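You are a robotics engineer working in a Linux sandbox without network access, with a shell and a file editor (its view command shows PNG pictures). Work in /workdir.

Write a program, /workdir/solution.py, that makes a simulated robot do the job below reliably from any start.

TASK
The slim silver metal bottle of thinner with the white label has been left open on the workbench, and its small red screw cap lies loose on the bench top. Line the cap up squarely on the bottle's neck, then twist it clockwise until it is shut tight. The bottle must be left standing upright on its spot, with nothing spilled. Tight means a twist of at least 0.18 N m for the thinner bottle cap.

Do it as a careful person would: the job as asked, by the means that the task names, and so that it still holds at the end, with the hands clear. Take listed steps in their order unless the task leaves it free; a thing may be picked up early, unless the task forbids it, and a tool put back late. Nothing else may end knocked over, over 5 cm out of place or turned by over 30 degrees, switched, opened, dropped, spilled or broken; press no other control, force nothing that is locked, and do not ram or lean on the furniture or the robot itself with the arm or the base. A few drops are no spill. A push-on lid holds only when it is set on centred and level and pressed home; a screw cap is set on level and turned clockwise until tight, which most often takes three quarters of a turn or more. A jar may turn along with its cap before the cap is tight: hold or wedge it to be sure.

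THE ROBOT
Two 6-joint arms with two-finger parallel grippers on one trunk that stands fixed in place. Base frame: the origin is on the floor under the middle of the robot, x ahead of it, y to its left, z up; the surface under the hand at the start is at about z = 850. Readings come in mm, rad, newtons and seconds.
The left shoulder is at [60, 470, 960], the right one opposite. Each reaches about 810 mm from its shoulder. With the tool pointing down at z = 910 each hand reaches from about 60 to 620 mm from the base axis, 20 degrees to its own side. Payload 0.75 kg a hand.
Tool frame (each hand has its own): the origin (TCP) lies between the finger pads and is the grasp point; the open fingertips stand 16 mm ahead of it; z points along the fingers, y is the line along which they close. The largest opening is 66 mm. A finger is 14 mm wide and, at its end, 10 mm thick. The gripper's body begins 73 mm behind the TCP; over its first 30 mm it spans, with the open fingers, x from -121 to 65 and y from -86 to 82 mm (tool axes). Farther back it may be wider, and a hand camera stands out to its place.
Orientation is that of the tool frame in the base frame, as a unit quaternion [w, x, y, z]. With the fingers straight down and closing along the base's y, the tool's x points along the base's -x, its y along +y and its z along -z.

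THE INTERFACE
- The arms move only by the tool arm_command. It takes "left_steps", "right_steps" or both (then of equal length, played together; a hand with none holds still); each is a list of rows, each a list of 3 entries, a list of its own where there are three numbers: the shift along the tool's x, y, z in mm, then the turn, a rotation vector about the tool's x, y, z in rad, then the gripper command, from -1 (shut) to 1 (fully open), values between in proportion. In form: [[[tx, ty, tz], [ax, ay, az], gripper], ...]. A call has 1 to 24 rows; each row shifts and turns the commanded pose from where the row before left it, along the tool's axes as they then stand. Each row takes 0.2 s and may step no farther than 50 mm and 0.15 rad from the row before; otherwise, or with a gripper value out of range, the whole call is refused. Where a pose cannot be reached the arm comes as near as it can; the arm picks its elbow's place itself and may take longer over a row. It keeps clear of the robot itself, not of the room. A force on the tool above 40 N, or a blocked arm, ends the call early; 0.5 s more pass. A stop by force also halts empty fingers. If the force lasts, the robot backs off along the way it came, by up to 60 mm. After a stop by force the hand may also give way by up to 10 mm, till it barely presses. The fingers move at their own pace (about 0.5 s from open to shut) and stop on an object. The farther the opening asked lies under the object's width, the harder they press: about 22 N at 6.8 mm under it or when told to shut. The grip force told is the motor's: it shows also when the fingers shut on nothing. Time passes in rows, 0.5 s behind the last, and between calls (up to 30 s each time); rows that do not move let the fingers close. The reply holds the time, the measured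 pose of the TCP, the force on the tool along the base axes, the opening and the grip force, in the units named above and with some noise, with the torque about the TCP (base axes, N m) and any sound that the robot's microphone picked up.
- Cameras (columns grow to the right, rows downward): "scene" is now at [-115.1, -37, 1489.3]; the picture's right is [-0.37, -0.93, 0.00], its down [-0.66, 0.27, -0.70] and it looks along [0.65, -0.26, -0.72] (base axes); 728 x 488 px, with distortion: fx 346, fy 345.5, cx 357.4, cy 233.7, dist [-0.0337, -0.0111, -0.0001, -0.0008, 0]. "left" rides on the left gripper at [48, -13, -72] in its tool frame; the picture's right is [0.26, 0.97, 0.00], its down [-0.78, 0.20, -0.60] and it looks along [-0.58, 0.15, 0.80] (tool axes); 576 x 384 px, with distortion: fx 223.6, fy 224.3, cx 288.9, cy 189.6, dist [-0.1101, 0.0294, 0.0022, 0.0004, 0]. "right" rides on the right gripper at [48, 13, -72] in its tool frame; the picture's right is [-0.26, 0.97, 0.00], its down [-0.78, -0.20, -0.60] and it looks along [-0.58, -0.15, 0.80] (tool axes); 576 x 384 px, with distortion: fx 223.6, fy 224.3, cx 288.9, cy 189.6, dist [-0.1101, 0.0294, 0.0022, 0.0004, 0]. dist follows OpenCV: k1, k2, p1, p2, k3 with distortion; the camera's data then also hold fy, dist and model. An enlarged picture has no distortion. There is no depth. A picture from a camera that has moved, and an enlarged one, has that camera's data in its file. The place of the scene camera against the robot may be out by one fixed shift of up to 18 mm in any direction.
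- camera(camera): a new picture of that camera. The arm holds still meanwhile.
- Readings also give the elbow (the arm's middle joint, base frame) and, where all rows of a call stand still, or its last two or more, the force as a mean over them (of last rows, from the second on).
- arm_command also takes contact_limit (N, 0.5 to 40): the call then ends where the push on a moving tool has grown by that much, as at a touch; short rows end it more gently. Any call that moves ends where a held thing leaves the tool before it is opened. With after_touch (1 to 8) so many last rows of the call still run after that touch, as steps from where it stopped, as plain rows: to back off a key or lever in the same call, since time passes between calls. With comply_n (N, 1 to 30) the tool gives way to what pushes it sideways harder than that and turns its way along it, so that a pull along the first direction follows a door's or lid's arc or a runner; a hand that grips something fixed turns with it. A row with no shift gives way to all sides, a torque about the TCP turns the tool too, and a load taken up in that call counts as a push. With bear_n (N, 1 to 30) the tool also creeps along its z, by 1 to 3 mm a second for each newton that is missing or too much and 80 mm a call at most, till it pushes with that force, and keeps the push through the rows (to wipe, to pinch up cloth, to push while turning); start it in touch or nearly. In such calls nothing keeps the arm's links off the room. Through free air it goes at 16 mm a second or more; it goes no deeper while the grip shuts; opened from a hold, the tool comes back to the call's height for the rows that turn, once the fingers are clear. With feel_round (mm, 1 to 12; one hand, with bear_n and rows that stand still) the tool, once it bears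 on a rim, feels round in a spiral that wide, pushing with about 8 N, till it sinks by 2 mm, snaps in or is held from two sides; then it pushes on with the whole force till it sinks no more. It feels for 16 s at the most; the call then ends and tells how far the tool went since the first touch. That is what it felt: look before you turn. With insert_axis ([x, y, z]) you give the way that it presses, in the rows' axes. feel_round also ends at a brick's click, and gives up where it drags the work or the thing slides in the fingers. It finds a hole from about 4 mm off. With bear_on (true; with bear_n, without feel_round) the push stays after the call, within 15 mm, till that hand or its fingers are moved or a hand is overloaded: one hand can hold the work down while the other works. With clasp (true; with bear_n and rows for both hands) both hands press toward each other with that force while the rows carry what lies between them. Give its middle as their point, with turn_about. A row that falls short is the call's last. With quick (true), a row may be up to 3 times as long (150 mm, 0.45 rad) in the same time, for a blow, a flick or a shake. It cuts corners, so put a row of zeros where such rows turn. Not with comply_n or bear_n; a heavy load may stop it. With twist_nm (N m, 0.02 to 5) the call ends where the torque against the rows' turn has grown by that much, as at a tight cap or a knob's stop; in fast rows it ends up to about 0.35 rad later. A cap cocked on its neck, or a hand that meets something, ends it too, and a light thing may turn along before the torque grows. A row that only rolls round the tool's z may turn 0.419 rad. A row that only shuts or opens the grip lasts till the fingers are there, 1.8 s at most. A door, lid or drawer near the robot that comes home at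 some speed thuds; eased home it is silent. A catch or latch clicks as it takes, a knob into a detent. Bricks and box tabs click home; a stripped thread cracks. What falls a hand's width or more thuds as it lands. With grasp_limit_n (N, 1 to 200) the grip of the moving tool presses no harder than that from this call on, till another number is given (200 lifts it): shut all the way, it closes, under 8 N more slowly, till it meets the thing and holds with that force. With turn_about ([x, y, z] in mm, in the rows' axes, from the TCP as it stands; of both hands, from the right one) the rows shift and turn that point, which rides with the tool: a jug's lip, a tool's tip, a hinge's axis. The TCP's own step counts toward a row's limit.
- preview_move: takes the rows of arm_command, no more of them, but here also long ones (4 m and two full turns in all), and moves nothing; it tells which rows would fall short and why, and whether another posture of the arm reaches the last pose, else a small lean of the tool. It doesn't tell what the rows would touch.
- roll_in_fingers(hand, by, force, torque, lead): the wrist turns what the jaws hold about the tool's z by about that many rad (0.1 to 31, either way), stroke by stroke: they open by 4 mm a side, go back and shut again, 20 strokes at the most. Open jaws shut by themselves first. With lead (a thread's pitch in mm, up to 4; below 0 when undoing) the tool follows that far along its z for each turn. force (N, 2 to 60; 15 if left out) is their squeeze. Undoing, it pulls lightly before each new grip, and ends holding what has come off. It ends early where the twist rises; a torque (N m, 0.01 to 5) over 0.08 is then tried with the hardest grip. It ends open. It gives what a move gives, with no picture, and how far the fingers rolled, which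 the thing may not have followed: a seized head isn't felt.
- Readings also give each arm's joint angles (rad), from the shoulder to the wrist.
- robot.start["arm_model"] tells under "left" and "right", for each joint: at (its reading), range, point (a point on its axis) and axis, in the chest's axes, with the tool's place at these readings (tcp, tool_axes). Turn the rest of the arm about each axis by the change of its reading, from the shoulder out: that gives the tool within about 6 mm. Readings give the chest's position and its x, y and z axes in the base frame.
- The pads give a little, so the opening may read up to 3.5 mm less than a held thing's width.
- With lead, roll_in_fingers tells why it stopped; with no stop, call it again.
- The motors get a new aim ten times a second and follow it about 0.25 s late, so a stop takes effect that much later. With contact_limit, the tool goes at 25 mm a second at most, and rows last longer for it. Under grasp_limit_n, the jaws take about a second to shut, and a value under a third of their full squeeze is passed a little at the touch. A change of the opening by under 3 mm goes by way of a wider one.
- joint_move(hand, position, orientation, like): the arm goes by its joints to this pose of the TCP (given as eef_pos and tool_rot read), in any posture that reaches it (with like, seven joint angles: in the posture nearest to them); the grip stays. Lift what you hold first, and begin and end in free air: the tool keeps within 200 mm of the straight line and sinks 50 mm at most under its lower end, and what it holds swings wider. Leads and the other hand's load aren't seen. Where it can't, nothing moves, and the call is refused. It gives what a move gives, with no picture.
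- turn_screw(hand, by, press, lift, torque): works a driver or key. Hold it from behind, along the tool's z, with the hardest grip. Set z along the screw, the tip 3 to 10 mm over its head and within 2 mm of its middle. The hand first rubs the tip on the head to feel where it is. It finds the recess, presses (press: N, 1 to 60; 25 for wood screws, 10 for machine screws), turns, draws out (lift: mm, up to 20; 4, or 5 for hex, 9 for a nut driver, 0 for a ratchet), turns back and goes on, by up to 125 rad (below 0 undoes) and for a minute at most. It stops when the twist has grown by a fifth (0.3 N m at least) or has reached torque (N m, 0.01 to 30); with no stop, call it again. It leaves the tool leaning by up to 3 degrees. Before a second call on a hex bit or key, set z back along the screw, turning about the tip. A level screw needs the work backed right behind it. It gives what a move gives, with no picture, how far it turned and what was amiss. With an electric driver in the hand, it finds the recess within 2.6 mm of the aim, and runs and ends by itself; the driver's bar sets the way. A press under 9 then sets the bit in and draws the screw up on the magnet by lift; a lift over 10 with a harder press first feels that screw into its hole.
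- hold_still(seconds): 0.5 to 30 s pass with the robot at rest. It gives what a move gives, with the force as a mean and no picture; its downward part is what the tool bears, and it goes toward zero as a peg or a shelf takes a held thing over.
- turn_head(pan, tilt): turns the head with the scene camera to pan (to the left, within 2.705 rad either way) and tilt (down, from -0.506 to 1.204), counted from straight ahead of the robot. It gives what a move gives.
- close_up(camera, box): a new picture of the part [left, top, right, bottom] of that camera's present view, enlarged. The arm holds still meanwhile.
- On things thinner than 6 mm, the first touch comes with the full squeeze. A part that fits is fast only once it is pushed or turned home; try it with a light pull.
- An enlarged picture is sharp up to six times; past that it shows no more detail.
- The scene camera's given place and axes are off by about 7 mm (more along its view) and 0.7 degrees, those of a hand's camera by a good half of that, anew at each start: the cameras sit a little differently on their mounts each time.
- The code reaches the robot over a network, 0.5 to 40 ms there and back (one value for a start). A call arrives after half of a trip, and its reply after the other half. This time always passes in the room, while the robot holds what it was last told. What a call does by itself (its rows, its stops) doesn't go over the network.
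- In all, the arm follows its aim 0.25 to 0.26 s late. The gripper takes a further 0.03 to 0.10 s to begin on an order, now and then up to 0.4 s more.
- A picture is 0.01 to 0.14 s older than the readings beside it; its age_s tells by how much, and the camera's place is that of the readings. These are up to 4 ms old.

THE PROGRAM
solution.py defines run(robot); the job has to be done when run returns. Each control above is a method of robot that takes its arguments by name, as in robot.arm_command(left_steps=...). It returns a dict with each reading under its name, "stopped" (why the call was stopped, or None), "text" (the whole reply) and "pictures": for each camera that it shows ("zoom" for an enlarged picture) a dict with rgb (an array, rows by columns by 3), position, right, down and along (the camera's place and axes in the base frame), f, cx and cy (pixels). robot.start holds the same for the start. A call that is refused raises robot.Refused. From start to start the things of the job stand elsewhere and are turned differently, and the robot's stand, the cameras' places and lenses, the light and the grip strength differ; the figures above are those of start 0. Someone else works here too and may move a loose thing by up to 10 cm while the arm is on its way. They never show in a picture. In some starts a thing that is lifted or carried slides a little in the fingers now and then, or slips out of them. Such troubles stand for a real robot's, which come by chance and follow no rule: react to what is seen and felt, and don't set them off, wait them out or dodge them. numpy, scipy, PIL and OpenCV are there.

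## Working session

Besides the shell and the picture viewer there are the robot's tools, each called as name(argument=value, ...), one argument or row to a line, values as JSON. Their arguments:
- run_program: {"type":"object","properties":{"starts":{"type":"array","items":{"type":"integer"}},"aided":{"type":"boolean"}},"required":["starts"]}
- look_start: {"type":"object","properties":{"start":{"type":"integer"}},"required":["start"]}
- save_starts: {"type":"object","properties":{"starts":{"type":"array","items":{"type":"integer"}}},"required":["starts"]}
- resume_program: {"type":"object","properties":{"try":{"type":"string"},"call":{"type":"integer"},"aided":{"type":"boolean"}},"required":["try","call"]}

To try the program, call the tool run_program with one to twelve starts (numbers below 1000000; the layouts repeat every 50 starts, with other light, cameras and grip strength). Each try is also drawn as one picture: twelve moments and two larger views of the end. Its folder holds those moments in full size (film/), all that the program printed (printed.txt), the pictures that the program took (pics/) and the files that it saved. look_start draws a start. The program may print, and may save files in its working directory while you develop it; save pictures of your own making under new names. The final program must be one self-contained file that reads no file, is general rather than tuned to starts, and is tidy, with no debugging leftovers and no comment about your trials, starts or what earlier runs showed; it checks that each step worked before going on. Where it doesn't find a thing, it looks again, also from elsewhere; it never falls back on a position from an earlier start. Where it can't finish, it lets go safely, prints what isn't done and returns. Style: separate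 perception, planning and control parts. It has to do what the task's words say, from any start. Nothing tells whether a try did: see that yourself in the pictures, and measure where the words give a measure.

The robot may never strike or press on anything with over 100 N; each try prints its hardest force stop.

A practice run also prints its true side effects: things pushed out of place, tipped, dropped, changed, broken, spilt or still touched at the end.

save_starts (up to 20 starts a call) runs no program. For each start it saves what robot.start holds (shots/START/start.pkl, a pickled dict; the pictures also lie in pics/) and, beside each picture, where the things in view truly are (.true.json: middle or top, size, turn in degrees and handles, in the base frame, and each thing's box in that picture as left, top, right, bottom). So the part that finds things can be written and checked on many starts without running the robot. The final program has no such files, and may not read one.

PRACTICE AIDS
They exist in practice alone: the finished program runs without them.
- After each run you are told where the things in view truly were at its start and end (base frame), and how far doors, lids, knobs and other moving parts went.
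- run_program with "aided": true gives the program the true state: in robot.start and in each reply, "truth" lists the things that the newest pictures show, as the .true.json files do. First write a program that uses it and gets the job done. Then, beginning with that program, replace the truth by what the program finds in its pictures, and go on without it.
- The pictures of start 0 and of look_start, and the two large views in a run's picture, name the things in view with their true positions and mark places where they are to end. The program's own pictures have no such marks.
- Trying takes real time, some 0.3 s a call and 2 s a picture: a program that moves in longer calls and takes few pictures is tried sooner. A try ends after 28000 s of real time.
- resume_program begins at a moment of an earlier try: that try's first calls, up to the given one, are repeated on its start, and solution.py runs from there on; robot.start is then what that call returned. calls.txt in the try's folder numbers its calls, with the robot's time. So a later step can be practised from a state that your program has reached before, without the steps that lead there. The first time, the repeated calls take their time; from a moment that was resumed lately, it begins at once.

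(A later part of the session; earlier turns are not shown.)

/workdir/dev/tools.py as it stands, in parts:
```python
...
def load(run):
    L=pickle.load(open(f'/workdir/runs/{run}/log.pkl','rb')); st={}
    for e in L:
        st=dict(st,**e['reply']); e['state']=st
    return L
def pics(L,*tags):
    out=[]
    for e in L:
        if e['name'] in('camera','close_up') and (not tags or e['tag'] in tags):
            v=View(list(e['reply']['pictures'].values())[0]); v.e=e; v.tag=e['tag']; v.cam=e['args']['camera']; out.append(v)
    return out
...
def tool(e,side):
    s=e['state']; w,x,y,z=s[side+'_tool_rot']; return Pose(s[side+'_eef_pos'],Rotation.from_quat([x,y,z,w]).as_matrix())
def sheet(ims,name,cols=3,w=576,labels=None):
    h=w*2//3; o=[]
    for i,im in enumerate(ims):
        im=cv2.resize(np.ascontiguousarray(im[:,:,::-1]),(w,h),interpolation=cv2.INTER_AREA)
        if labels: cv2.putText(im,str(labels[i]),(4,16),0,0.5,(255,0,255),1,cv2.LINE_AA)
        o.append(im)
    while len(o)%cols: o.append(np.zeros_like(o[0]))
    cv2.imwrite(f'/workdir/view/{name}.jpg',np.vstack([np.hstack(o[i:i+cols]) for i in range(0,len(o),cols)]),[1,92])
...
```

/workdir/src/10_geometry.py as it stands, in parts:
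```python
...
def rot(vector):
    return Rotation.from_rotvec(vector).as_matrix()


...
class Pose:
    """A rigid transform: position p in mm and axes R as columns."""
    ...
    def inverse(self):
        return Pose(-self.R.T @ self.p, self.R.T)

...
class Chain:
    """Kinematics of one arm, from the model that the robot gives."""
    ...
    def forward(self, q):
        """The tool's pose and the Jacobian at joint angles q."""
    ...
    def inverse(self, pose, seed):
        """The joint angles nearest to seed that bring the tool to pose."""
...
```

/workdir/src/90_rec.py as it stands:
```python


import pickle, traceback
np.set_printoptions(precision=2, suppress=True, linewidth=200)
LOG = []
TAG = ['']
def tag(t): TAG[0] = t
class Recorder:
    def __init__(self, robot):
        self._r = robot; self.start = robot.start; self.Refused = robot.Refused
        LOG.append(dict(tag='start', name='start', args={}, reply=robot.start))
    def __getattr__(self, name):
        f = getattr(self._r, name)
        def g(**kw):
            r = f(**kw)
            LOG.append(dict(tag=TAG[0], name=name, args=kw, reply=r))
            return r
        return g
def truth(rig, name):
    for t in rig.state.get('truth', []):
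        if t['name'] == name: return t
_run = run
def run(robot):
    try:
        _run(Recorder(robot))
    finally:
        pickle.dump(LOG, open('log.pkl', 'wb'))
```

View /workdir/view/a.jpg

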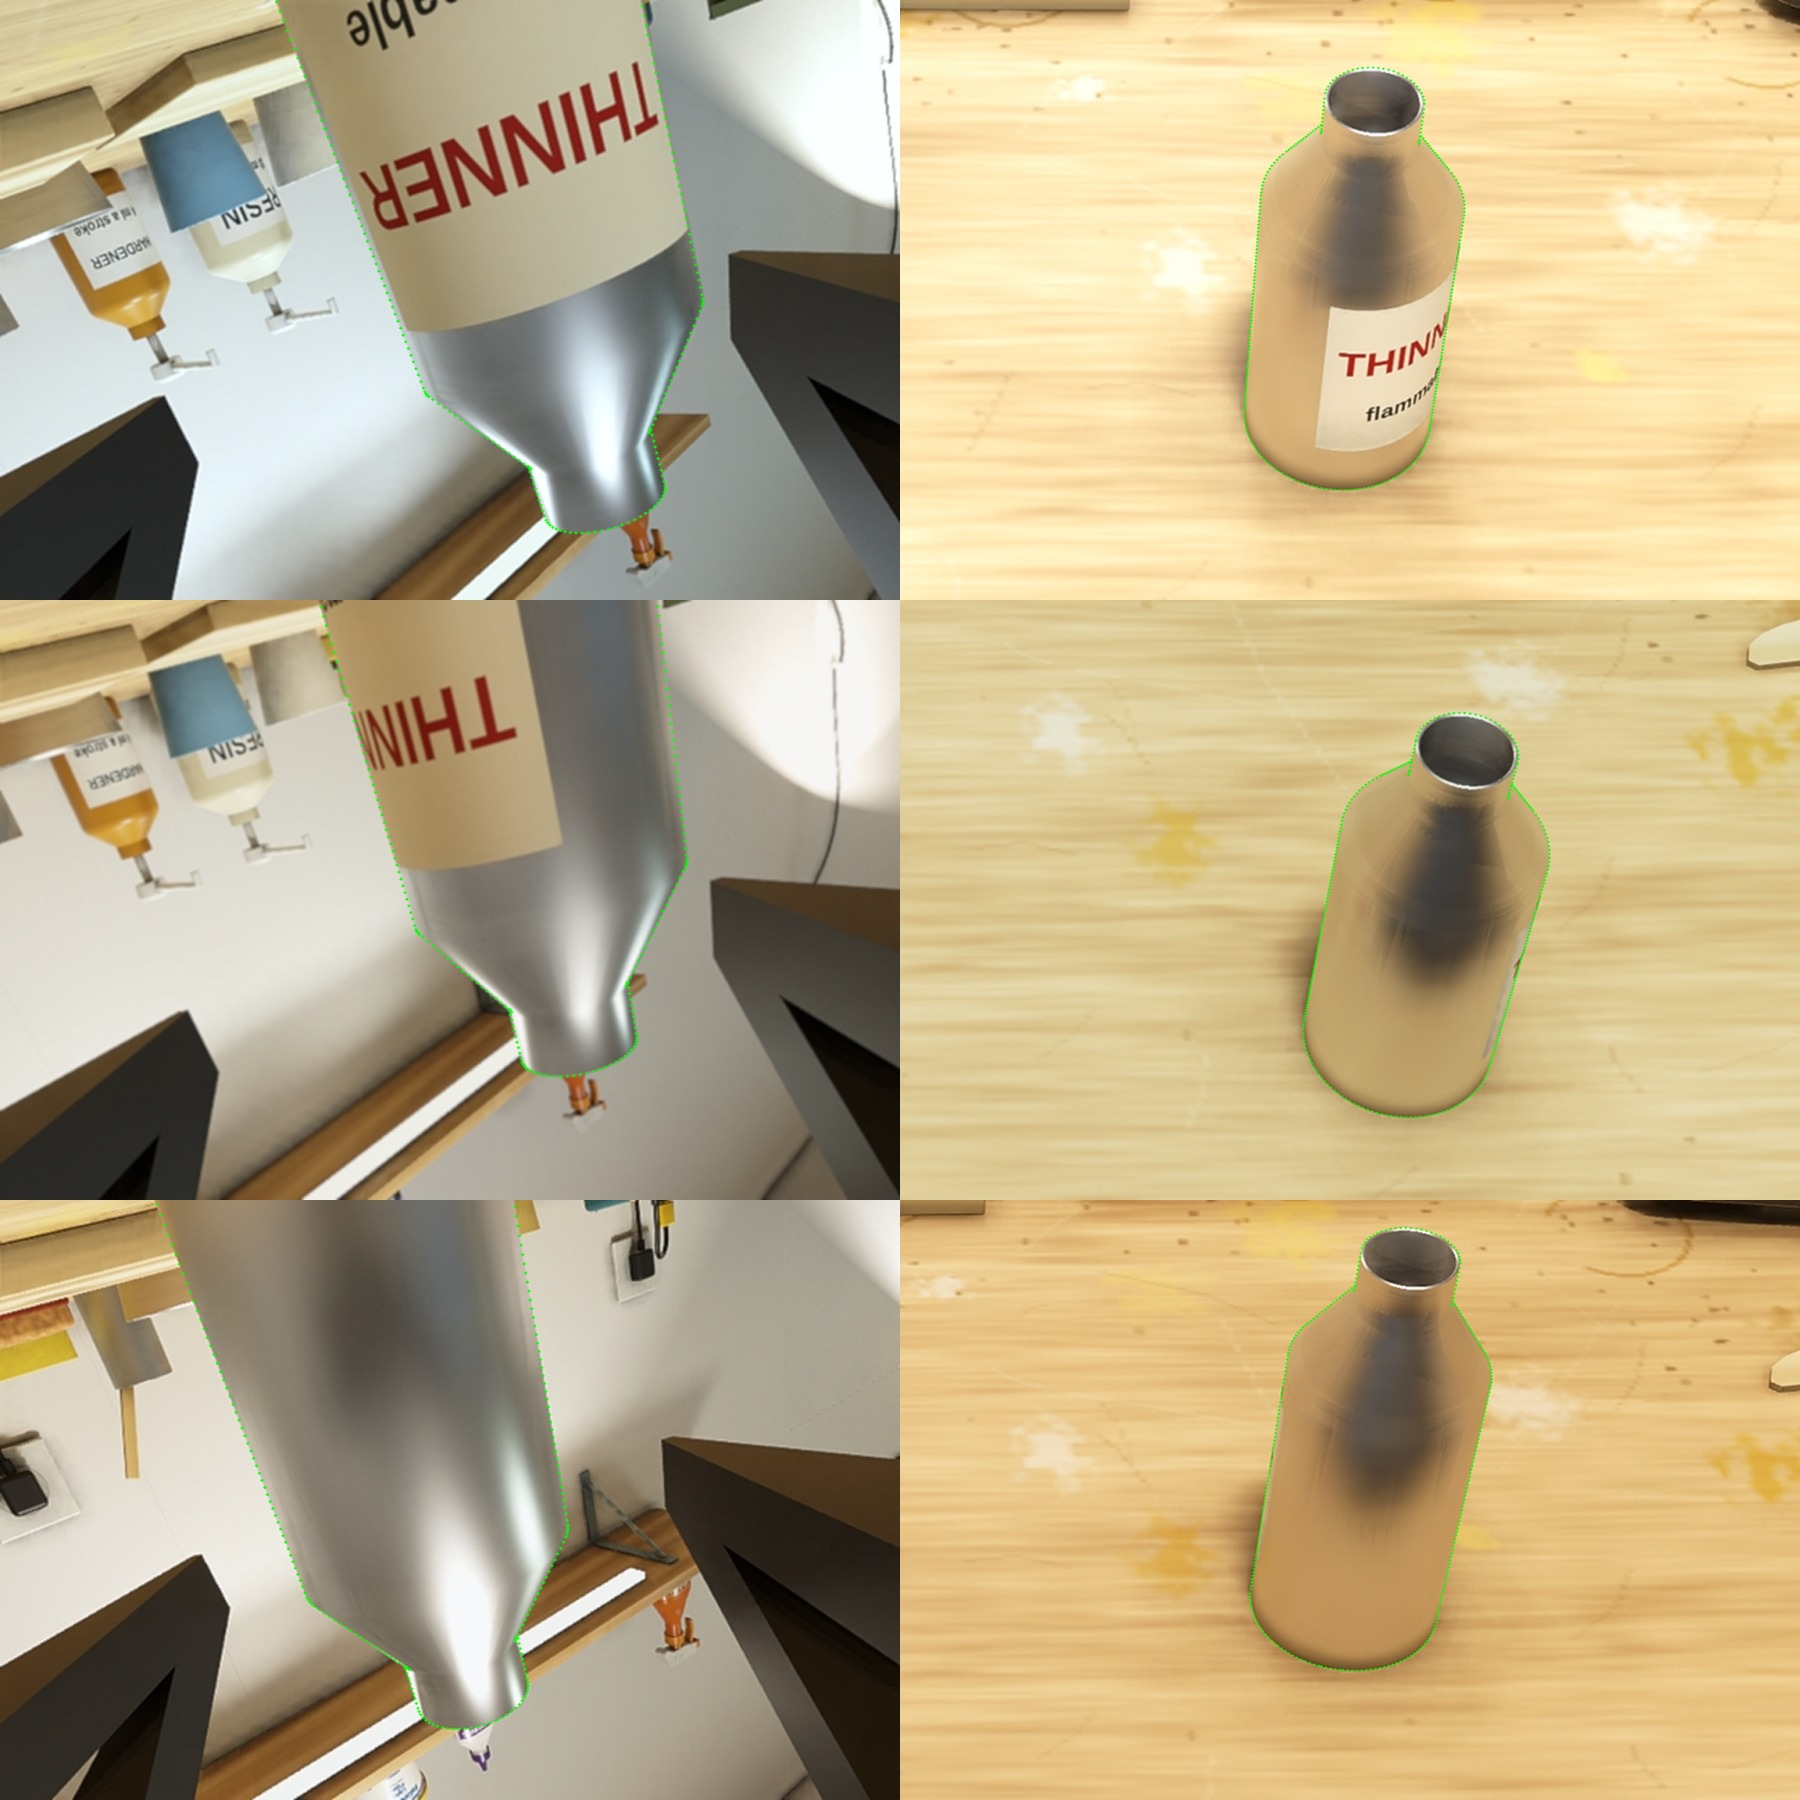

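```bash
cd /workdir; python3 -c "
exec(open('dev/tools.py').read())
ims=[]
for s in (0,3):
    L=load(f'008_start{s}')
    v=pics(L,'l_near_zoom')[-1]
    m=(v.rgb[...,0].astype(int)>2.1*v.rgb[...,1]); m=cv2.morphologyEx(m.astype(np.uint8),cv2.MORPH_OPEN,np.ones((9,9))); ys,xs=np.nonzero(m); cx=int(xs.mean()); y0=ys.min(); y1=ys.max(); x1=xs.max(); cy=int(ys.mean())
    for (x,y) in ((cx,y0),(x1-10,cy-40),(cx,y1)):
        c=cv2.getRectSubPix(v.rgb,(105,70),(float(x),float(y))); ims.append(cv2.resize(c,None,fx=6,fy=6,interpolation=cv2.INTER_NEAREST))
    print(v.focal)
sheet(ims,'c',3,504)
"
```

```text
[697.7 697.7]
[710.2 710.2]
```

View /workdir/view/c.jpg

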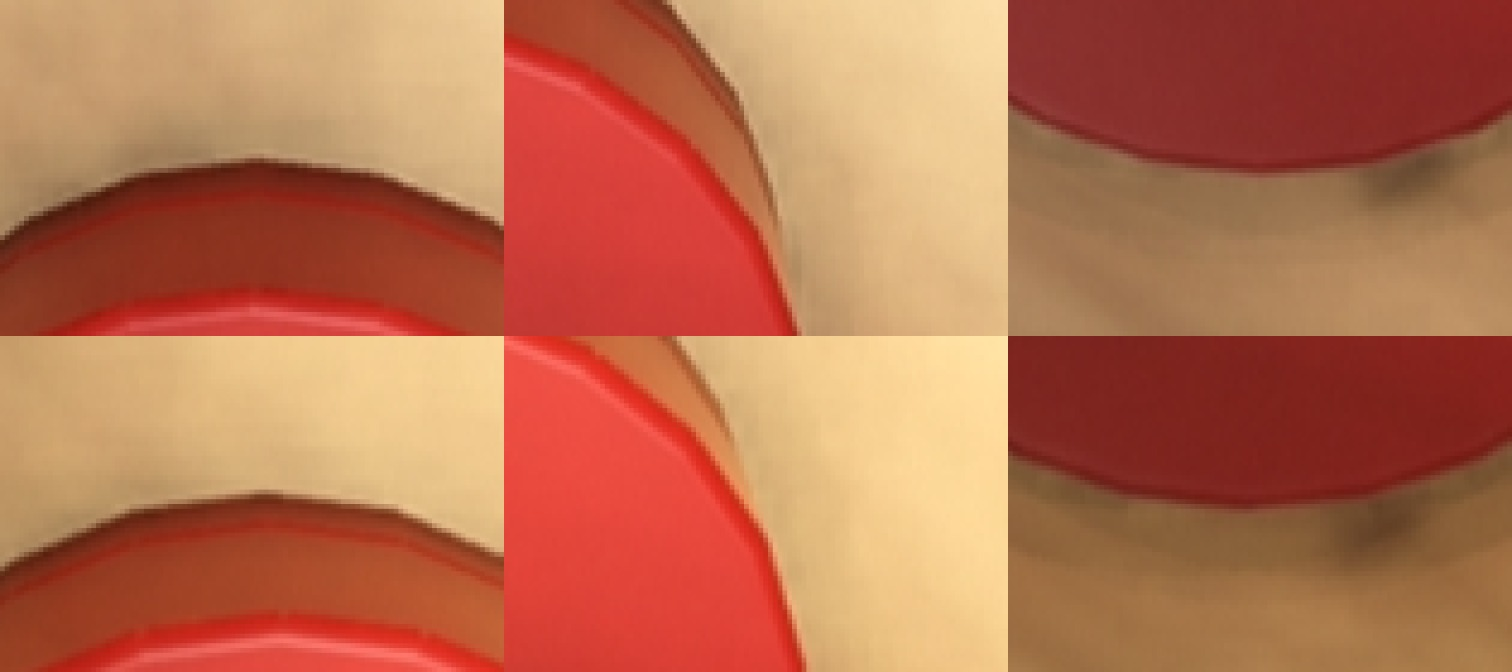

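```bash
cd /workdir; cat >> dev/tools.py <<'EOF'
def leads(L,side,lo=0,hi=999):
    ch=Chain(L[0]['reply'],side); aim=tool(L[0],side); q0=None
    for i,e in enumerate(L):
        if e['name']=='joint_move' and e['args']['hand']==side:
            w,x,y,z=e['args']['orientation']; aim=Pose(e['args']['position'],Rotation.from_quat([x,y,z,w]).as_matrix())
        elif side+'_steps' in e['args']:
            for p,w,g in e['args'][side+'_steps']: aim=aim@Pose(p,rot(w))
        else: continue
        if e['reply']['stopped']: aim=tool(e,side)
        seed=np.array(e['state'][side+'_joint angles'])[Chain.JOINTS]; q=ch.inverse(tool(e,side),seed); qc=ch.inverse(aim,seed)
        if lo<=i<=hi and q0 is not None: print(i,e['tag'],'moved',np.round(1000*(q-q0)).astype(int),'lead',np.round(1000*(qc-q)).astype(int),e['state'][side+'_ft_force'])
        q0=q
EOF
python3 -c "
exec(open('dev/tools.py').read())
leads(load('008_start0'),'right')
leads(load('008_start3'),'right')
"
```

```text
7 swing moved [  396   400   741    -6 -2554  -455] lead [  2   1   3  -3 -12  -6] [2.4, 1.8, 7.8]
8 mv moved [  11  252   33    7 -274   -4] lead [ -7  -1   5 -12  -8  -6] [4.7, 2.7, 7.1]
9 mv moved [ -8  -1   0 -10   0  -1] lead [ -4 -31  -2  -3  -8   1] [1.3, 3.9, -12.3]
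10 mv moved [ -1 -16   0  10  -5   1] lead [ -4 -28  -2 -10  -8  -1] [5.1, 4.6, -10.5]
11 mv moved [ 2 13  0 -6  2  0] lead [-2  3 -2 -7 -2  0] [-1.4, -1.6, 4.4]
12 mv moved [-1 -2  0 -4  6 -3] lead [ -4 -26  -2  -8 -11   3] [0.9, 3.8, -12.1]
13 mv moved [ -6 -10   0  -2   0   0] lead [  1 -23  -2   2 -18   0] [2.2, 1.0, -9.0]
14 mv moved [  2  13   0  -3 -11   1] lead [  6   2  -2   7 -15  -1] [-1.8, -2.9, 8.0]
15 mv moved [-1 -1  1 -2 14  1] lead [  9 -28  -3  14  -8  -1] [2.5, 0.7, -12.3]
16 mv moved [  6 -12   0  17   3   0] lead [  7 -24  -2   3 -17   0] [4.5, 3.1, -8.3]
17 mv moved [-11  14  -1 -23 -22   5] lead [ 5  2 -1  9 -9 -5] [-2.0, 0.5, 6.1]
18 mv moved [  5 -12   0   9  23  -8] lead [  6 -17  -2   6 -12  -2] [5.9, 4.8, -11.9]
19 mv moved [ 3  7  0  6  0 -1] lead [  6   8  -2   3 -19   1] [-0.5, -3.2, 6.5]
20 mv moved [ -2  -3   0  -5 -12   3] lead [  2 -20  -2   0 -23  -3] [3.4, 4.8, -8.2]
21 mv moved [ -1   0   1  -4 -11   0] lead [  7 -22  -3   9 -16   0] [3.7, 5.6, -8.4]
24 mv moved [   3   77 -104    5   53    0] lead [  3   6 -14   4  -6  -1] [-7.2, -9.3, 3.5]
25 mv moved [ 4 -1 -9  7  5 -3] lead [  0 -25  -6  -7 -17   3] [-2.4, -4.5, -8.0]
26 mv moved [ -1   0   0  -2 -14   2] lead [ -5 -30   8  -7 -16  -2] [7.0, 9.2, -8.7]
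27 mv moved [ 1 -6  6  2  5  0] lead [ -8 -29   5 -13  -5   0] [6.3, 9.2, -11.5]
28 mv moved [ -8   1  -1 -15  -1   1] lead [ -3  -5 -11  -4  -6  -1] [-6.2, -6.7, 5.2]
29 mv moved [ 2  0 -3  6  2  0] lead [  6  -3 -10   5 -11   0] [-4.6, -7.6, 7.8]
30 mv moved [ 8  1  1 10 -8 -1] lead [ 1 -5 -3 -2 -8  1] [-0.8, -1.3, 7.2]
31 mv moved [ 1  5  1  2  2 -2] lead [ -9  -9  -3 -12   4   2] [-0.3, 0.8, 6.8]
32 mv moved [ -9   3   0 -14  -5   2] lead [ -6 -28  -2  -7   5  -2] [4.2, 6.4, -3.7]
33 mv moved [ 5 -4  0  9  6 -3] lead [  1 -32  -2  -1   3   3] [6.0, 4.4, -11.2]
34 mv moved [-5 -9  0 -9 11  5] lead [  0 -27  -2   2 -11   3] [3.9, 4.8, -11.4]
35 mv moved [  6  22   0   8 -16   4] lead [ 0 -5 -2  0  2 -4] [4.0, 2.6, 6.3]
36 mv moved [ 2  0  0  3  3 -7] lead [ -8 -36  -2  -9   5  -2] [5.3, 7.1, -12.6]
37 mv moved [ -7 -16   1  -9   4   0] lead [ -6 -36  -3  -6   4   0] [6.5, 9.4, -8.0]
41 r_scene moved [   2 -213  155   -1   65    2] lead [  2 -36   2   7  13   0] [5.7, 8.9, -9.7]
7 swing moved [  436   145  1006    -8 -2560  -452] lead [  3   1   2   2 -10  -7] [2.5, -0.2, 9.0]
8 mv moved [   8  368   50   15 -406  -13] lead [ -3  12   1 -11 -17   2] [2.4, 2.3, 8.8]
9 mv moved [ -7   6  -5 -18  -6   5] lead [ -2 -10  -8   2 -11   4] [-2.3, -3.9, -8.1]
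10 mv moved [-1 -5  0 -2 -7  3] lead [  6 -21  -2  10 -12  -3] [3.2, 2.4, -11.1]
13 mv moved [ -2  80 -98  -3  33  -1] lead [  7   6 -13  13  -4  -4] [-6.5, -5.5, 5.7]
14 mv moved [ 8 -7 -4 17  1 -2] lead [  0 -18  -9  -4 -11   2] [-1.5, -2.6, -13.8]
15 mv moved [ -4  -1  -1 -11  -8  -2] lead [ -2  -2  -1   1 -11   2] [0.8, 2.7, 4.2]
19 r_scene moved [   2 -305  141   11  171    4] lead [  0 -28   5  -4   8   0] [7.2, 7.0, -11.4]
```

```bash
cd /workdir; python3 -c "
exec(open('dev/tools.py').read())
L=load('008_start0'); side='right'
ch=Chain(L[0]['reply'],side)
for i,e in enumerate(L[:38]):
    if e['name']=='joint_move':
        w,x,y,z=e['args']['orientation']; aim=Pose(e['args']['position'],Rotation.from_quat([x,y,z,w]).as_matrix())
    elif i>7 and side+'_steps' in e['args']:
        for p,w,g in e['args'][side+'_steps']: aim=aim@Pose(p,rot(w))
    else: continue
    seed=np.array(e['state'][side+'_joint angles'])[Chain.JOINTS]; q=ch.inverse(tool(e,side),seed); qc=ch.inverse(aim,seed)
    print(i,np.round(1000*qc).astype(int),np.round(1000*seed).astype(int),np.round(1000*(q-seed)).astype(int),tool(e,side).p-ch.forward(seed)[0].p, tool(e,side).p-aim.p)
"
```

```text
7 [ 862  -28 2520    0 -781   -1] [ 862  -28 2517    7 -770    2] [-2 -1  0 -4  1  4] [ 0.31 -0.28  0.44] [ 1.43 -0.58 -0.7 ]
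8 [  864   221  2555    -2 -1051    -5] [  871   222  2548     9 -1040     2] [ 0  0  2  1 -3 -1] [-0.22 -0.4  -0.09] [ 0.04  1.66 -0.5 ]
9 [  859   190  2548    -3 -1051     1] [  864   220  2550     0 -1042     0] [-1  2  0  0 -1  0] [ 0.19 -0.17 -0.44] [ -2.07  -0.41 -15.74]
10 [  858   178  2548     0 -1056     0] [  860   204  2550     7 -1047     2] [ 2  2  0  3 -1 -1] [-0.31  0.4  -0.4 ] [ -0.87  -0.75 -14.  ]
11 [  862   221  2548    -3 -1048     1] [  864   218  2550     3 -1045     2] [ 0  1  0  1 -1  0] [ 0.1  -0.05  0.01] [-0.14 -0.82  0.05]
12 [  859   190  2548    -7 -1051     2] [  864   218  2550     0 -1044     0] [-1 -2  0  0  4 -1] [ 0.21 -0.17  0.01] [ -1.33  -0.73 -13.94]
13 [  858   183  2548     0 -1059    -1] [  859   206  2550     2 -1042    -2] [-2  0 -1 -4  1  1] [ 0.14  0.06 -0.26] [ -0.95  -0.98 -14.14]
14 [  865   221  2547     3 -1066    -1] [  859   220  2550    -5 -1052    -2] [ 0 -1 -1  0  1  1] [0.12 0.23 0.49] [ 0.32 -1.47 -2.57]
15 [  868   190  2547     7 -1045    -1] [  859   218  2550    -5 -1035     0] [-1  0  0 -1 -2  0] [0.12 0.09 0.39] [  0.24  -2.4  -14.4 ]
16 [  872   181  2548    13 -1051     0] [  866   206  2548    10 -1035     0] [-1  0  2  1  1  0] [ 0.02 -0.92 -0.69] [  0.78  -2.82 -14.53]
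17 [  859   221  2548    -3 -1065     0] [  855   218  2550   -10 -1054     5] [-1  1 -1 -3 -2  0] [0.2  0.1  0.04] [ 0.14 -0.86 -1.24]
18 [  865   190  2547     3 -1045    -5] [  859   206  2550    -3 -1031    -2] [ 0  1  0  0 -2 -1] [0.01 0.14 0.02] [  0.24  -2.08 -10.34]
19 [  868   221  2548     6 -1051    -3] [  860   215  2550     0 -1033    -2] [ 2 -1  0  2  1 -1] [-0.33  0.44  0.59] [ 0.84 -1.97 -0.95]
20 [  862   190  2548    -3 -1067    -3] [  860   211  2550    -2 -1044    -2] [ 0  0  0 -1  0  2] [0.04 0.08 0.2 ] [ -0.17  -1.94 -13.97]
21 [  865   189  2548     3 -1071     0] [  860   211  2550    -3 -1054     0] [-2  0  1 -3 -1  0] [-0.01 -0.15  0.22] [ -0.06  -2.03 -13.36]
24 [  865   293  2432     3 -1008    -1] [  860   286  2445    -2 -1000     2] [ 1  1  2  1 -2 -2] [-0.62 -0.08 -0.64] [-2.16 -3.89 -3.14]
25 [  865   262  2432    -1 -1014     0] [ 866  288 2436    5 -998   -2] [-1 -1  2  1  1 -1] [ 0.08 -0.8  -0.09] [ -0.9   -2.89 -16.59]
26 [  859   256  2446    -3 -1028    -3] [  866   284  2438     7 -1009    -2] [-2  2  0 -3 -3  1] [ 0.22 -0.16 -0.47] [ -0.03   1.79 -14.39]
27 [  857   251  2450    -7 -1012    -1] [  866   279  2442     5 -1005    -2] [-1  1  2  1 -2  0] [-0.06 -0.79 -0.7 ] [ -0.76   1.63 -12.54]
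28 [  854   276  2432   -13 -1014    -2] [  857   279  2443   -12 -1005     2] [ 0  2  0  3 -3 -2] [ 0.27 -0.23 -0.48] [-3.04 -2.06 -6.98]
29 [  865   278  2430     3 -1017     0] [  860   281  2440    -2 -1005     0] [-1  0  0 -1 -1 -1] [ 0.18 -0.17  0.18] [-0.78 -3.66 -6.8 ]
30 [  868   277  2438     5 -1022    -1] [  867   281  2440     7 -1012    -2] [ 0  1  1  0 -2  1] [-0.15 -0.13 -0.3 ] [-0.19 -1.31 -4.57]
31 [  859   278  2439    -3 -1008    -1] [  867   288  2440     7 -1012    -3] [ 1 -1  2  2  0  0] [-0.41 -0.26 -0.18] [-2.24  0.56 -4.2 ]
32 [  853   262  2440   -12 -1012    -3] [  860   288  2440     0 -1014    -3] [-1  2  1 -5 -3  2] [-0.5  -0.08 -0.68] [ -1.8    0.05 -12.39]
33 [  865   253  2439     3 -1008    -1] [  864   286  2440     3 -1012    -5] [ 0 -1  1  1  1  0] [ 0.01 -0.56 -0.3 ] [ -0.17  -1.6  -14.93]
34 [  859   249  2439    -3 -1011     3] [  859   276  2442    -3 -1002     0] [ 0  0 -1 -2  2  0] [-0.09  0.33 -0.09] [ -1.09  -0.95 -15.31]
35 [  865   293  2439     3 -1014     0] [  864   297  2442     2 -1014     5] [ 1  1 -1  1 -2 -1] [-0.06  0.34  0.3 ] [-0.43 -0.66 -2.51]
36 [  859   262  2439    -3 -1008    -5] [  867   297  2442     5 -1014    -3] [ 0  0 -1  1  0  1] [ 0.1   0.08 -0.1 ] [ -2.68   0.29 -15.95]
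37 [  854   245  2439    -9 -1006    -2] [  860   283  2442    -2 -1011    -3] [ 0 -1  1 -1  1  1] [-0.4   0.1   0.15] [ -2.55   0.02 -16.96]
```

```bash
cd /workdir; ls; ls src dev runs; cat build.sh; cat src/10_geometry.py src/20_view.py
```

```text
__pycache__
build.sh
dev
pics
runs
shots
solution.py
src
start0
view
dev:
an1.py
an2.py
an3.py
an4.py
base.py
exp1.py
exp2.py
tools.py

runs:
004_start0
005_start0
006_start0
007_start0
008_start0
008_start3
008_start7
009_start22

src:
10_geometry.py
20_view.py
25_fit.py
30_models.py
40_control.py
90_rec.py
#!/bin/bash
# usage: build.sh experiment.py  -> development build with recorder
cd /workdir; cat src/[1-4]*.py "$@" src/90_rec.py > solution.py; python3 -m py_compile solution.py
import cv2
import numpy as np
from scipy import ndimage, optimize
from scipy.spatial.transform import Rotation

UP = np.array([0.0, 0.0, 1.0])


def unit(v):
    v = np.asarray(v, float)
    return v / np.linalg.norm(v, axis=-1, keepdims=True)


def rot(vector):
    return Rotation.from_rotvec(vector).as_matrix()


def rotvec(matrix):
    return Rotation.from_matrix(matrix).as_rotvec()


def swing(a, b):
    """The smallest rotation that takes direction a to direction b."""
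    axis = np.cross(unit(a), unit(b))
    return rot(axis / max(np.linalg.norm(axis), 1e-12) * angle(a, b))


def angle(a, b):
    return float(np.arctan2(np.linalg.norm(np.cross(a, b)), np.dot(a, b)))


class Pose:
    """A rigid transform: position p in mm and axes R as columns."""

    def __init__(self, p, R):
        self.p, self.R = np.array(p, float), np.array(R, float)

    def __matmul__(self, other):
        return Pose(self.p + self.R @ other.p, self.R @ other.R)

    def inverse(self):
        return Pose(-self.R.T @ self.p, self.R.T)

    def apply(self, points):
        return np.asarray(points, float) @ self.R.T + self.p

    def shifted(self, by):
        return Pose(self.p + by, self.R)

    def toward(self, other, part):
        return Pose(self.p + part * (other.p - self.p), self.R @ rot(part * rotvec(self.R.T @ other.R)))


class Chain:
    """Kinematics of one arm, from the model that the robot gives."""

    JOINTS = [0, 1, 3, 4, 5, 6]

    def __init__(self, start, side):
        model = start["arm_model"][side]
        chest = np.array(start["chest position"], float)
        self.at = np.array(model["at"])[self.JOINTS]
        self.points = np.array(model["point"])[self.JOINTS] + chest
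        self.axes = unit(np.array(model["axis"])[self.JOINTS])
        self.limits = np.array(model["range"])[self.JOINTS]
        self.tool = Pose(model["tcp"] + chest, rot(rotvec(np.array(model["tool_axes"]).T)))
        self.shoulder = self.points[1]

    def forward(self, q):
        """The tool's pose and the Jacobian at joint angles q."""
        frame, axes, points = Pose(np.zeros(3), np.eye(3)), [], []
        for axis, point, R in zip(self.axes, self.points, rot(self.axes * (q - self.at)[:, None])):
            axes.append(frame.R @ axis)
            points.append(frame.apply(point))
            frame = frame @ Pose(point - R @ point, R)
        tool = frame @ self.tool
        return tool, np.vstack([np.cross(axes, tool.p - np.array(points)).T, np.array(axes).T])

    def inverse(self, pose, seed):
        """The joint angles nearest to seed that bring the tool to pose."""
        q = np.array(seed, float)
        weight = np.array([1, 1, 1, 200, 200, 200.0])
        for _ in range(60):
            tool, J = self.forward(q)
            error = weight * np.r_[pose.p - tool.p, rotvec(pose.R @ tool.R.T)]
            J = weight[:, None] * J
            step = np.linalg.solve(J.T @ J + 4.0 * np.eye(6), J.T @ error)
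            q += step * min(1.0, 0.3 / max(np.abs(step).max(), 1e-9))
            if np.abs(step).max() < 1e-5:
                break
        return q


class View:
    """A picture with its camera."""

    def __init__(self, picture):
        self.rgb = np.asarray(picture["rgb"])
        axes = np.stack([picture["right"], picture["down"], picture["along"]], 1)
        self.pose = Pose(picture["position"], rot(rotvec(axes)))
        self.focal = np.array([picture["f"], picture.get("fy", picture["f"])], float)
        self.centre = np.array([picture["cx"], picture["cy"]], float)
        self.dist = np.array(picture.get("dist", np.zeros(5)), float)
        self.size = np.array(self.rgb.shape[1::-1])
        self.tones = np.log(self.rgb.astype(np.float32) + 40)

    def _distort(self, xy):
        k1, k2, p1, p2, k3 = self.dist
        x, y = xy[..., 0], xy[..., 1]
        r2 = np.minimum(x * x + y * y, 4.0)
        gain = 1 + r2 * (k1 + r2 * (k2 + r2 * k3))
        return np.stack([x * gain + 2 * p1 * x * y + p2 * (r2 + 2 * x * x),
                         y * gain + p1 * (r2 + 2 * y * y) + 2 * p2 * x * y], -1)

    def project(self, points):
        """Pixels of points in the base frame."""
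        local = (np.asarray(points, float) - self.pose.p) @ self.pose.R
        return self._distort(local[..., :2] / np.maximum(local[..., 2:], 1e-3)) * self.focal + self.centre

    def shows(self, points, border=0):
        pixels = self.project(points)
        ahead = (points - self.pose.p) @ self.pose.R[:, 2] > 0.5 * np.linalg.norm(points - self.pose.p, axis=-1)
        return ahead & ((pixels >= border) & (pixels <= self.size - 1 - border)).all(-1)

    def rays(self, pixels):
        """Directions in the base frame of these pixels."""
        seen = (np.asarray(pixels, float) - self.centre) / self.focal
        xy = seen.copy()
        for _ in range(20):
            xy += seen - self._distort(xy)
        return unit(np.concatenate([xy, np.ones_like(xy[..., :1])], -1) @ self.pose.R.T)

    def on_plane(self, pixels, z):
        rays = self.rays(pixels)
        return self.pose.p + rays * (z - self.pose.p[2]) / np.minimum(rays[..., 2:], -1e-3)

    def box_around(self, point, radius):
        """A box for a close-up that holds a ball about the point."""
        middle = self.project(point)
        ball = point + radius * np.vstack([self.pose.R.T[:2], -self.pose.R.T[:2]])
        reach = np.abs(self.project(ball) - middle).max(0)
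        aspect = self.size / self.size[1]
        half = np.clip((reach / aspect).max(), self.size[1] / 12, self.size[1] / 2) * aspect
        middle = np.clip(middle, half, self.size - half)
        return [int(round(v)) for v in (*(middle - half), *(middle + half))]
```

```bash
cd /workdir; cat src/25_fit.py src/30_models.py
```

```text
class Lathe:
    """A solid of revolution about z. The profile runs as (radius, z) from the foot to the top."""

    def __init__(self, profile, creases=(), spacing=2.0):
        self.profile, self.creases, self.spacing = np.array(profile, float), creases, spacing
        self.radius = self.profile[:, 0].max()
        run = unit(np.diff(self.profile, axis=0))
        self.normals = np.vstack([[0, -1], np.stack([run[:, 1], -run[:, 0]], 1), [0, 1]])

    def hides(self, points, eye, margin=-0.3):
        """Whether the solid, grown by margin, lies between the eye and each point."""
        way = unit(eye - points)
        reach = np.linalg.norm(points - [0, 0, self.profile[:, 1].mean()], axis=1).max() + np.ptp(self.profile[:, 1])
        samples = points[:, None] + way[:, None] * np.arange(1.0, reach + self.radius, 1.5)[:, None]
        r, z = self.profile.T
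        inside = np.hypot(samples[..., 0], samples[..., 1]) < np.interp(samples[..., 2], z, r) + margin
        return (inside & (samples[..., 2] > z[0] - margin) & (samples[..., 2] < z[-1] + margin)).any(1)

    def outline(self, eye):
        """Points and tangents of the edges that show from the eye."""
        away, bearing = max(np.hypot(eye[0], eye[1]), 1e-6), np.arctan2(eye[1], eye[0])
        points, tangents = [], []
        for k, (r, z) in enumerate(self.profile):
            phi = np.linspace(-np.pi, np.pi, int(2 * np.pi * r / self.spacing), endpoint=False)
            below, above = [nr * (away * np.cos(phi) - r) + nz * (eye[2] - z) > 0 for nr, nz in self.normals[k:k + 2]]
            phi = bearing + phi[(below | above) if k in self.creases else (below != above)]
            points.append(np.stack([r * np.cos(phi), r * np.sin(phi), np.full(len(phi), z)], 1))
            tangents.append(np.stack([-np.sin(phi), np.cos(phi), 0 * phi], 1))
        for (r0, z0), (r1, z1), (nr, nz) in zip(self.profile, self.profile[1:], self.normals[1:]):
            cosine = (nr * r0 + nz * (z0 - eye[2])) / (nr * away)
            count = int(np.hypot(r1 - r0, z1 - z0) / self.spacing)
            for phi in bearing + np.arccos(cosine) * np.array([-1, 1]) if abs(cosine) < 1 and count else ():
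                ends = np.array([[r * np.cos(phi), r * np.sin(phi), z] for r, z in ((r0, z0), (r1, z1))])
                points.append(ends[0] + (np.arange(count)[:, None] + 0.5) / count * (ends[1] - ends[0]))
                tangents.append(np.tile(unit(ends[1] - ends[0]), (count, 1)))
        points, tangents = np.vstack(points), np.vstack(tangents)
        shown = ~self.hides(points, eye)
        return points[shown], tangents[shown]


class Wires:
    """Straight edges, each given by its two ends."""

    def __init__(self, segments, spacing=1.0):
        points, tangents = [], []
        for a, b in np.array(segments, float):
            count = int(np.linalg.norm(b - a) / spacing)
            points.append(a + (np.arange(count)[:, None] + 0.5) / count * (b - a))
            tangents.append(np.tile(unit(b - a), (count, 1)))
        self.edges = np.vstack(points), np.vstack(tangents)

    def outline(self, eye):
        return self.edges


def sample(image, pixels):
    grid = pixels.reshape(len(pixels), -1, 2).astype(np.float32)
    values = cv2.remap(image, grid, None, cv2.INTER_LINEAR, borderMode=cv2.BORDER_REPLICATE)
    return values.reshape(pixels.shape[:-1] + (-1,))


def drawn(view, points, tangents):
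    """Pixels and normals in the picture of edge points."""
    pixels = view.project(points)
    along = unit(view.project(points + 0.05 * tangents) - pixels + 1e-9)
    return pixels, along[..., ::-1] * [1, -1]


def nearest_edges(view, pixels, normals, reach):
    """How far along each normal the best edge lies, and its contrast."""
    offsets = np.arange(-reach - 3, reach + 3.01, 0.5)
    along = (normals[:, ::-1] * [1, -1])[:, None, None] * np.arange(-2, 2.1)[:, None]
    strip = pixels[:, None, None] + normals[:, None, None] * offsets[:, None, None] + along
    profile = sample(view.tones, strip).mean(2)
    slope = np.linalg.norm(ndimage.gaussian_filter1d(profile, 1.6, axis=1, order=1, mode="nearest"), axis=2) * 2
    peak = (slope[:, 1:-1] >= slope[:, :-2]) & (slope[:, 1:-1] > slope[:, 2:]) & (np.abs(offsets[1:-1]) <= reach)
    merit = np.sqrt(slope[:, 1:-1]) * peak * np.exp(-(offsets[1:-1] / reach) ** 2)
    best, rows = merit.argmax(1) + 1, np.arange(len(pixels))
    before, top, after = (slope[rows, best + k] for k in (-1, 0, 1))
    fine = np.clip(0.5 * (before - after) / np.minimum(before - 2 * top + after, -1e-6), -1, 1)
    return offsets[best] + 0.5 * fine, top * peak.any(1)


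class Fit:
    """A shape's pose, fitted to the edges of pictures. support is the share of its outline that was found."""

    def __init__(self, views, shape, guess, shift, turn, reaches=(12, 8, 5, 3, 2, 2), hidden=None, start=None):
        self.pose, self.support, self.count = start or guess, 0.0, 0
        prior = 1.0 / np.r_[np.broadcast_to(shift, 3), np.broadcast_to(turn, 3)] ** 2
        for reach in reaches:
            J, offset, contrast = map(np.concatenate, zip(*(self._match(v, shape, reach, hidden) for v in views)))
            if len(offset) < 12:
                self.support = 0.0
                return
            drift = np.r_[self.pose.p - guess.p, rotvec(self.pose.R @ guess.R.T)]
            trust, step = contrast ** 2 / (contrast ** 2 + 0.02 ** 2), np.zeros(6)
            for scale in np.array([1.0, 0.6, 0.4, 0.3, 0.3]) * reach:
                weight = trust / (1 + ((offset - J @ step) / scale) ** 2) ** 2 / (1 + scale ** 2)
                step = np.linalg.solve(J.T @ (J * weight[:, None]) + np.diag(prior),
                                       J.T @ (weight * offset) - prior * drift)
            self.pose = Pose(self.pose.p + step[:3], rot(step[3:]) @ self.pose.R)
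            self.count = len(offset)
            self.support = float(np.mean(trust * np.exp(-((offset - J @ step) / 1.3) ** 2)))

    def _match(self, view, shape, reach, hidden):
        points, tangents = shape.outline(self.pose.inverse().apply(view.pose.p))
        points, tangents = self.pose.apply(points), tangents @ self.pose.R.T
        pixels, normals = drawn(view, points, tangents)
        keep = view.shows(points, 3)
        if hidden:
            keep &= ~hidden(view, points)
        points, pixels, normals = points[keep], pixels[keep], normals[keep]
        if not len(points):
            return np.zeros((0, 6)), np.zeros(0), np.zeros(0)
        slope = ((view.project(points[:, None] + 0.05 * np.eye(3)) - pixels[:, None]) * normals[:, None]).sum(2) / 0.05
        return (np.hstack([slope, np.cross(points - self.pose.p, slope)]), *nearest_edges(view, pixels, normals, reach))


BENCH_Z = 850.0
FULL_OPENING = 66.0
TIP_Z = 16.0
BOTTLE_HEIGHT = 140.0
CAP_HEIGHT = 12.0


def finger_edges(opening):
    """The edges of both fingertips that a hand's camera sees against the background, in the tool frame."""
    segments = []
    for side in (-1, 1):
        near, far = (np.array([x, side * opening / 2, TIP_Z]) for x in (8.5, -1.1))
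        back = near + [0, side * 1.74, 0]
        far_way, back_way = np.array([-0.345, side * 0.091, -1]), np.array([0.203, side * 0.425, -1])
        segments += [(near + 0.12 * (far - near), near + 0.88 * (far - near)),
                     (far + far_way, far + 28 * far_way), (back + back_way, back + 22 * back_way)]
    return Wires(segments, 0.7)


def edge_scores(view, points, tangents, blur):
    """For each of many placed outlines, how well it lies on edges of the picture (0 to 1)."""
    smooth = cv2.GaussianBlur(view.tones, (0, 0), 1.0)
    gx, gy = (cv2.Sobel(smooth, cv2.CV_32F, *order) / 8 for order in ((1, 0), (0, 1)))
    xx, xy, yy = (gx * gx).sum(2), (gx * gy).sum(2), (gy * gy).sum(2)
    field = np.stack([xx - yy, 2 * xy], -1) / (xx + yy + 0.02 ** 2)[..., None]
    field = cv2.GaussianBlur(field, (0, 0), blur)
    scores = []
    for first in range(0, len(points), 4000):
        part = slice(first, first + 4000)
        pixels, normals = drawn(view, points[part], tangents[part])
        nx, ny = normals[..., 0], normals[..., 1]
        agreement = (sample(field, pixels) * np.stack([nx * nx - ny * ny, 2 * nx * ny], -1)).sum(-1)
        scores.append((agreement * view.shows(points[part])).mean(1))
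    return np.concatenate(scores)


def search(view, shape, guess, shift, turn, hidden=None, pivot=(0, 0, 0), tries=8):
    """The best fit of a shape whose pose is known only roughly, to shift mm and turn rad."""
    points, tangents = shape.outline(guess.inverse().apply(view.pose.p))
    every = max(1, len(points) // 70)
    points, tangents = (points[::every] - pivot) @ guess.R.T, tangents[::every] @ guess.R.T
    spread = np.r_[np.broadcast_to(shift, 3), np.broadcast_to(turn, 3)]
    random = np.random.default_rng(0)
    steps = random.normal(size=(12000, 6)) * spread
    for blur, scatter in ((4.0, 0.15), (2.0, 0.0)):
        turns = rot(steps[:, 3:]).transpose(0, 2, 1)
        placed = points @ turns + (guess.apply(pivot) + steps[:, :3])[:, None]
        steps = steps[np.argsort(-edge_scores(view, placed, tangents @ turns, blur))[:150]]
        steps = np.repeat(steps, 40, 0) + random.normal(size=(6000, 6)) * spread * scatter if scatter else steps
    fits = []
    for step in steps[np.linspace(0, 70, tries).astype(int)]:
        R = rot(step[3:]) @ guess.R
        start = Pose(guess.apply(pivot) + step[:3] - R @ pivot, R)
        fits.append(Fit([view], shape, guess, shift, turn, (8, 6, 4, 3, 2, 2), hidden, start))
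    return max(fits, key=lambda fit: fit.support * np.sqrt(fit.count))
```

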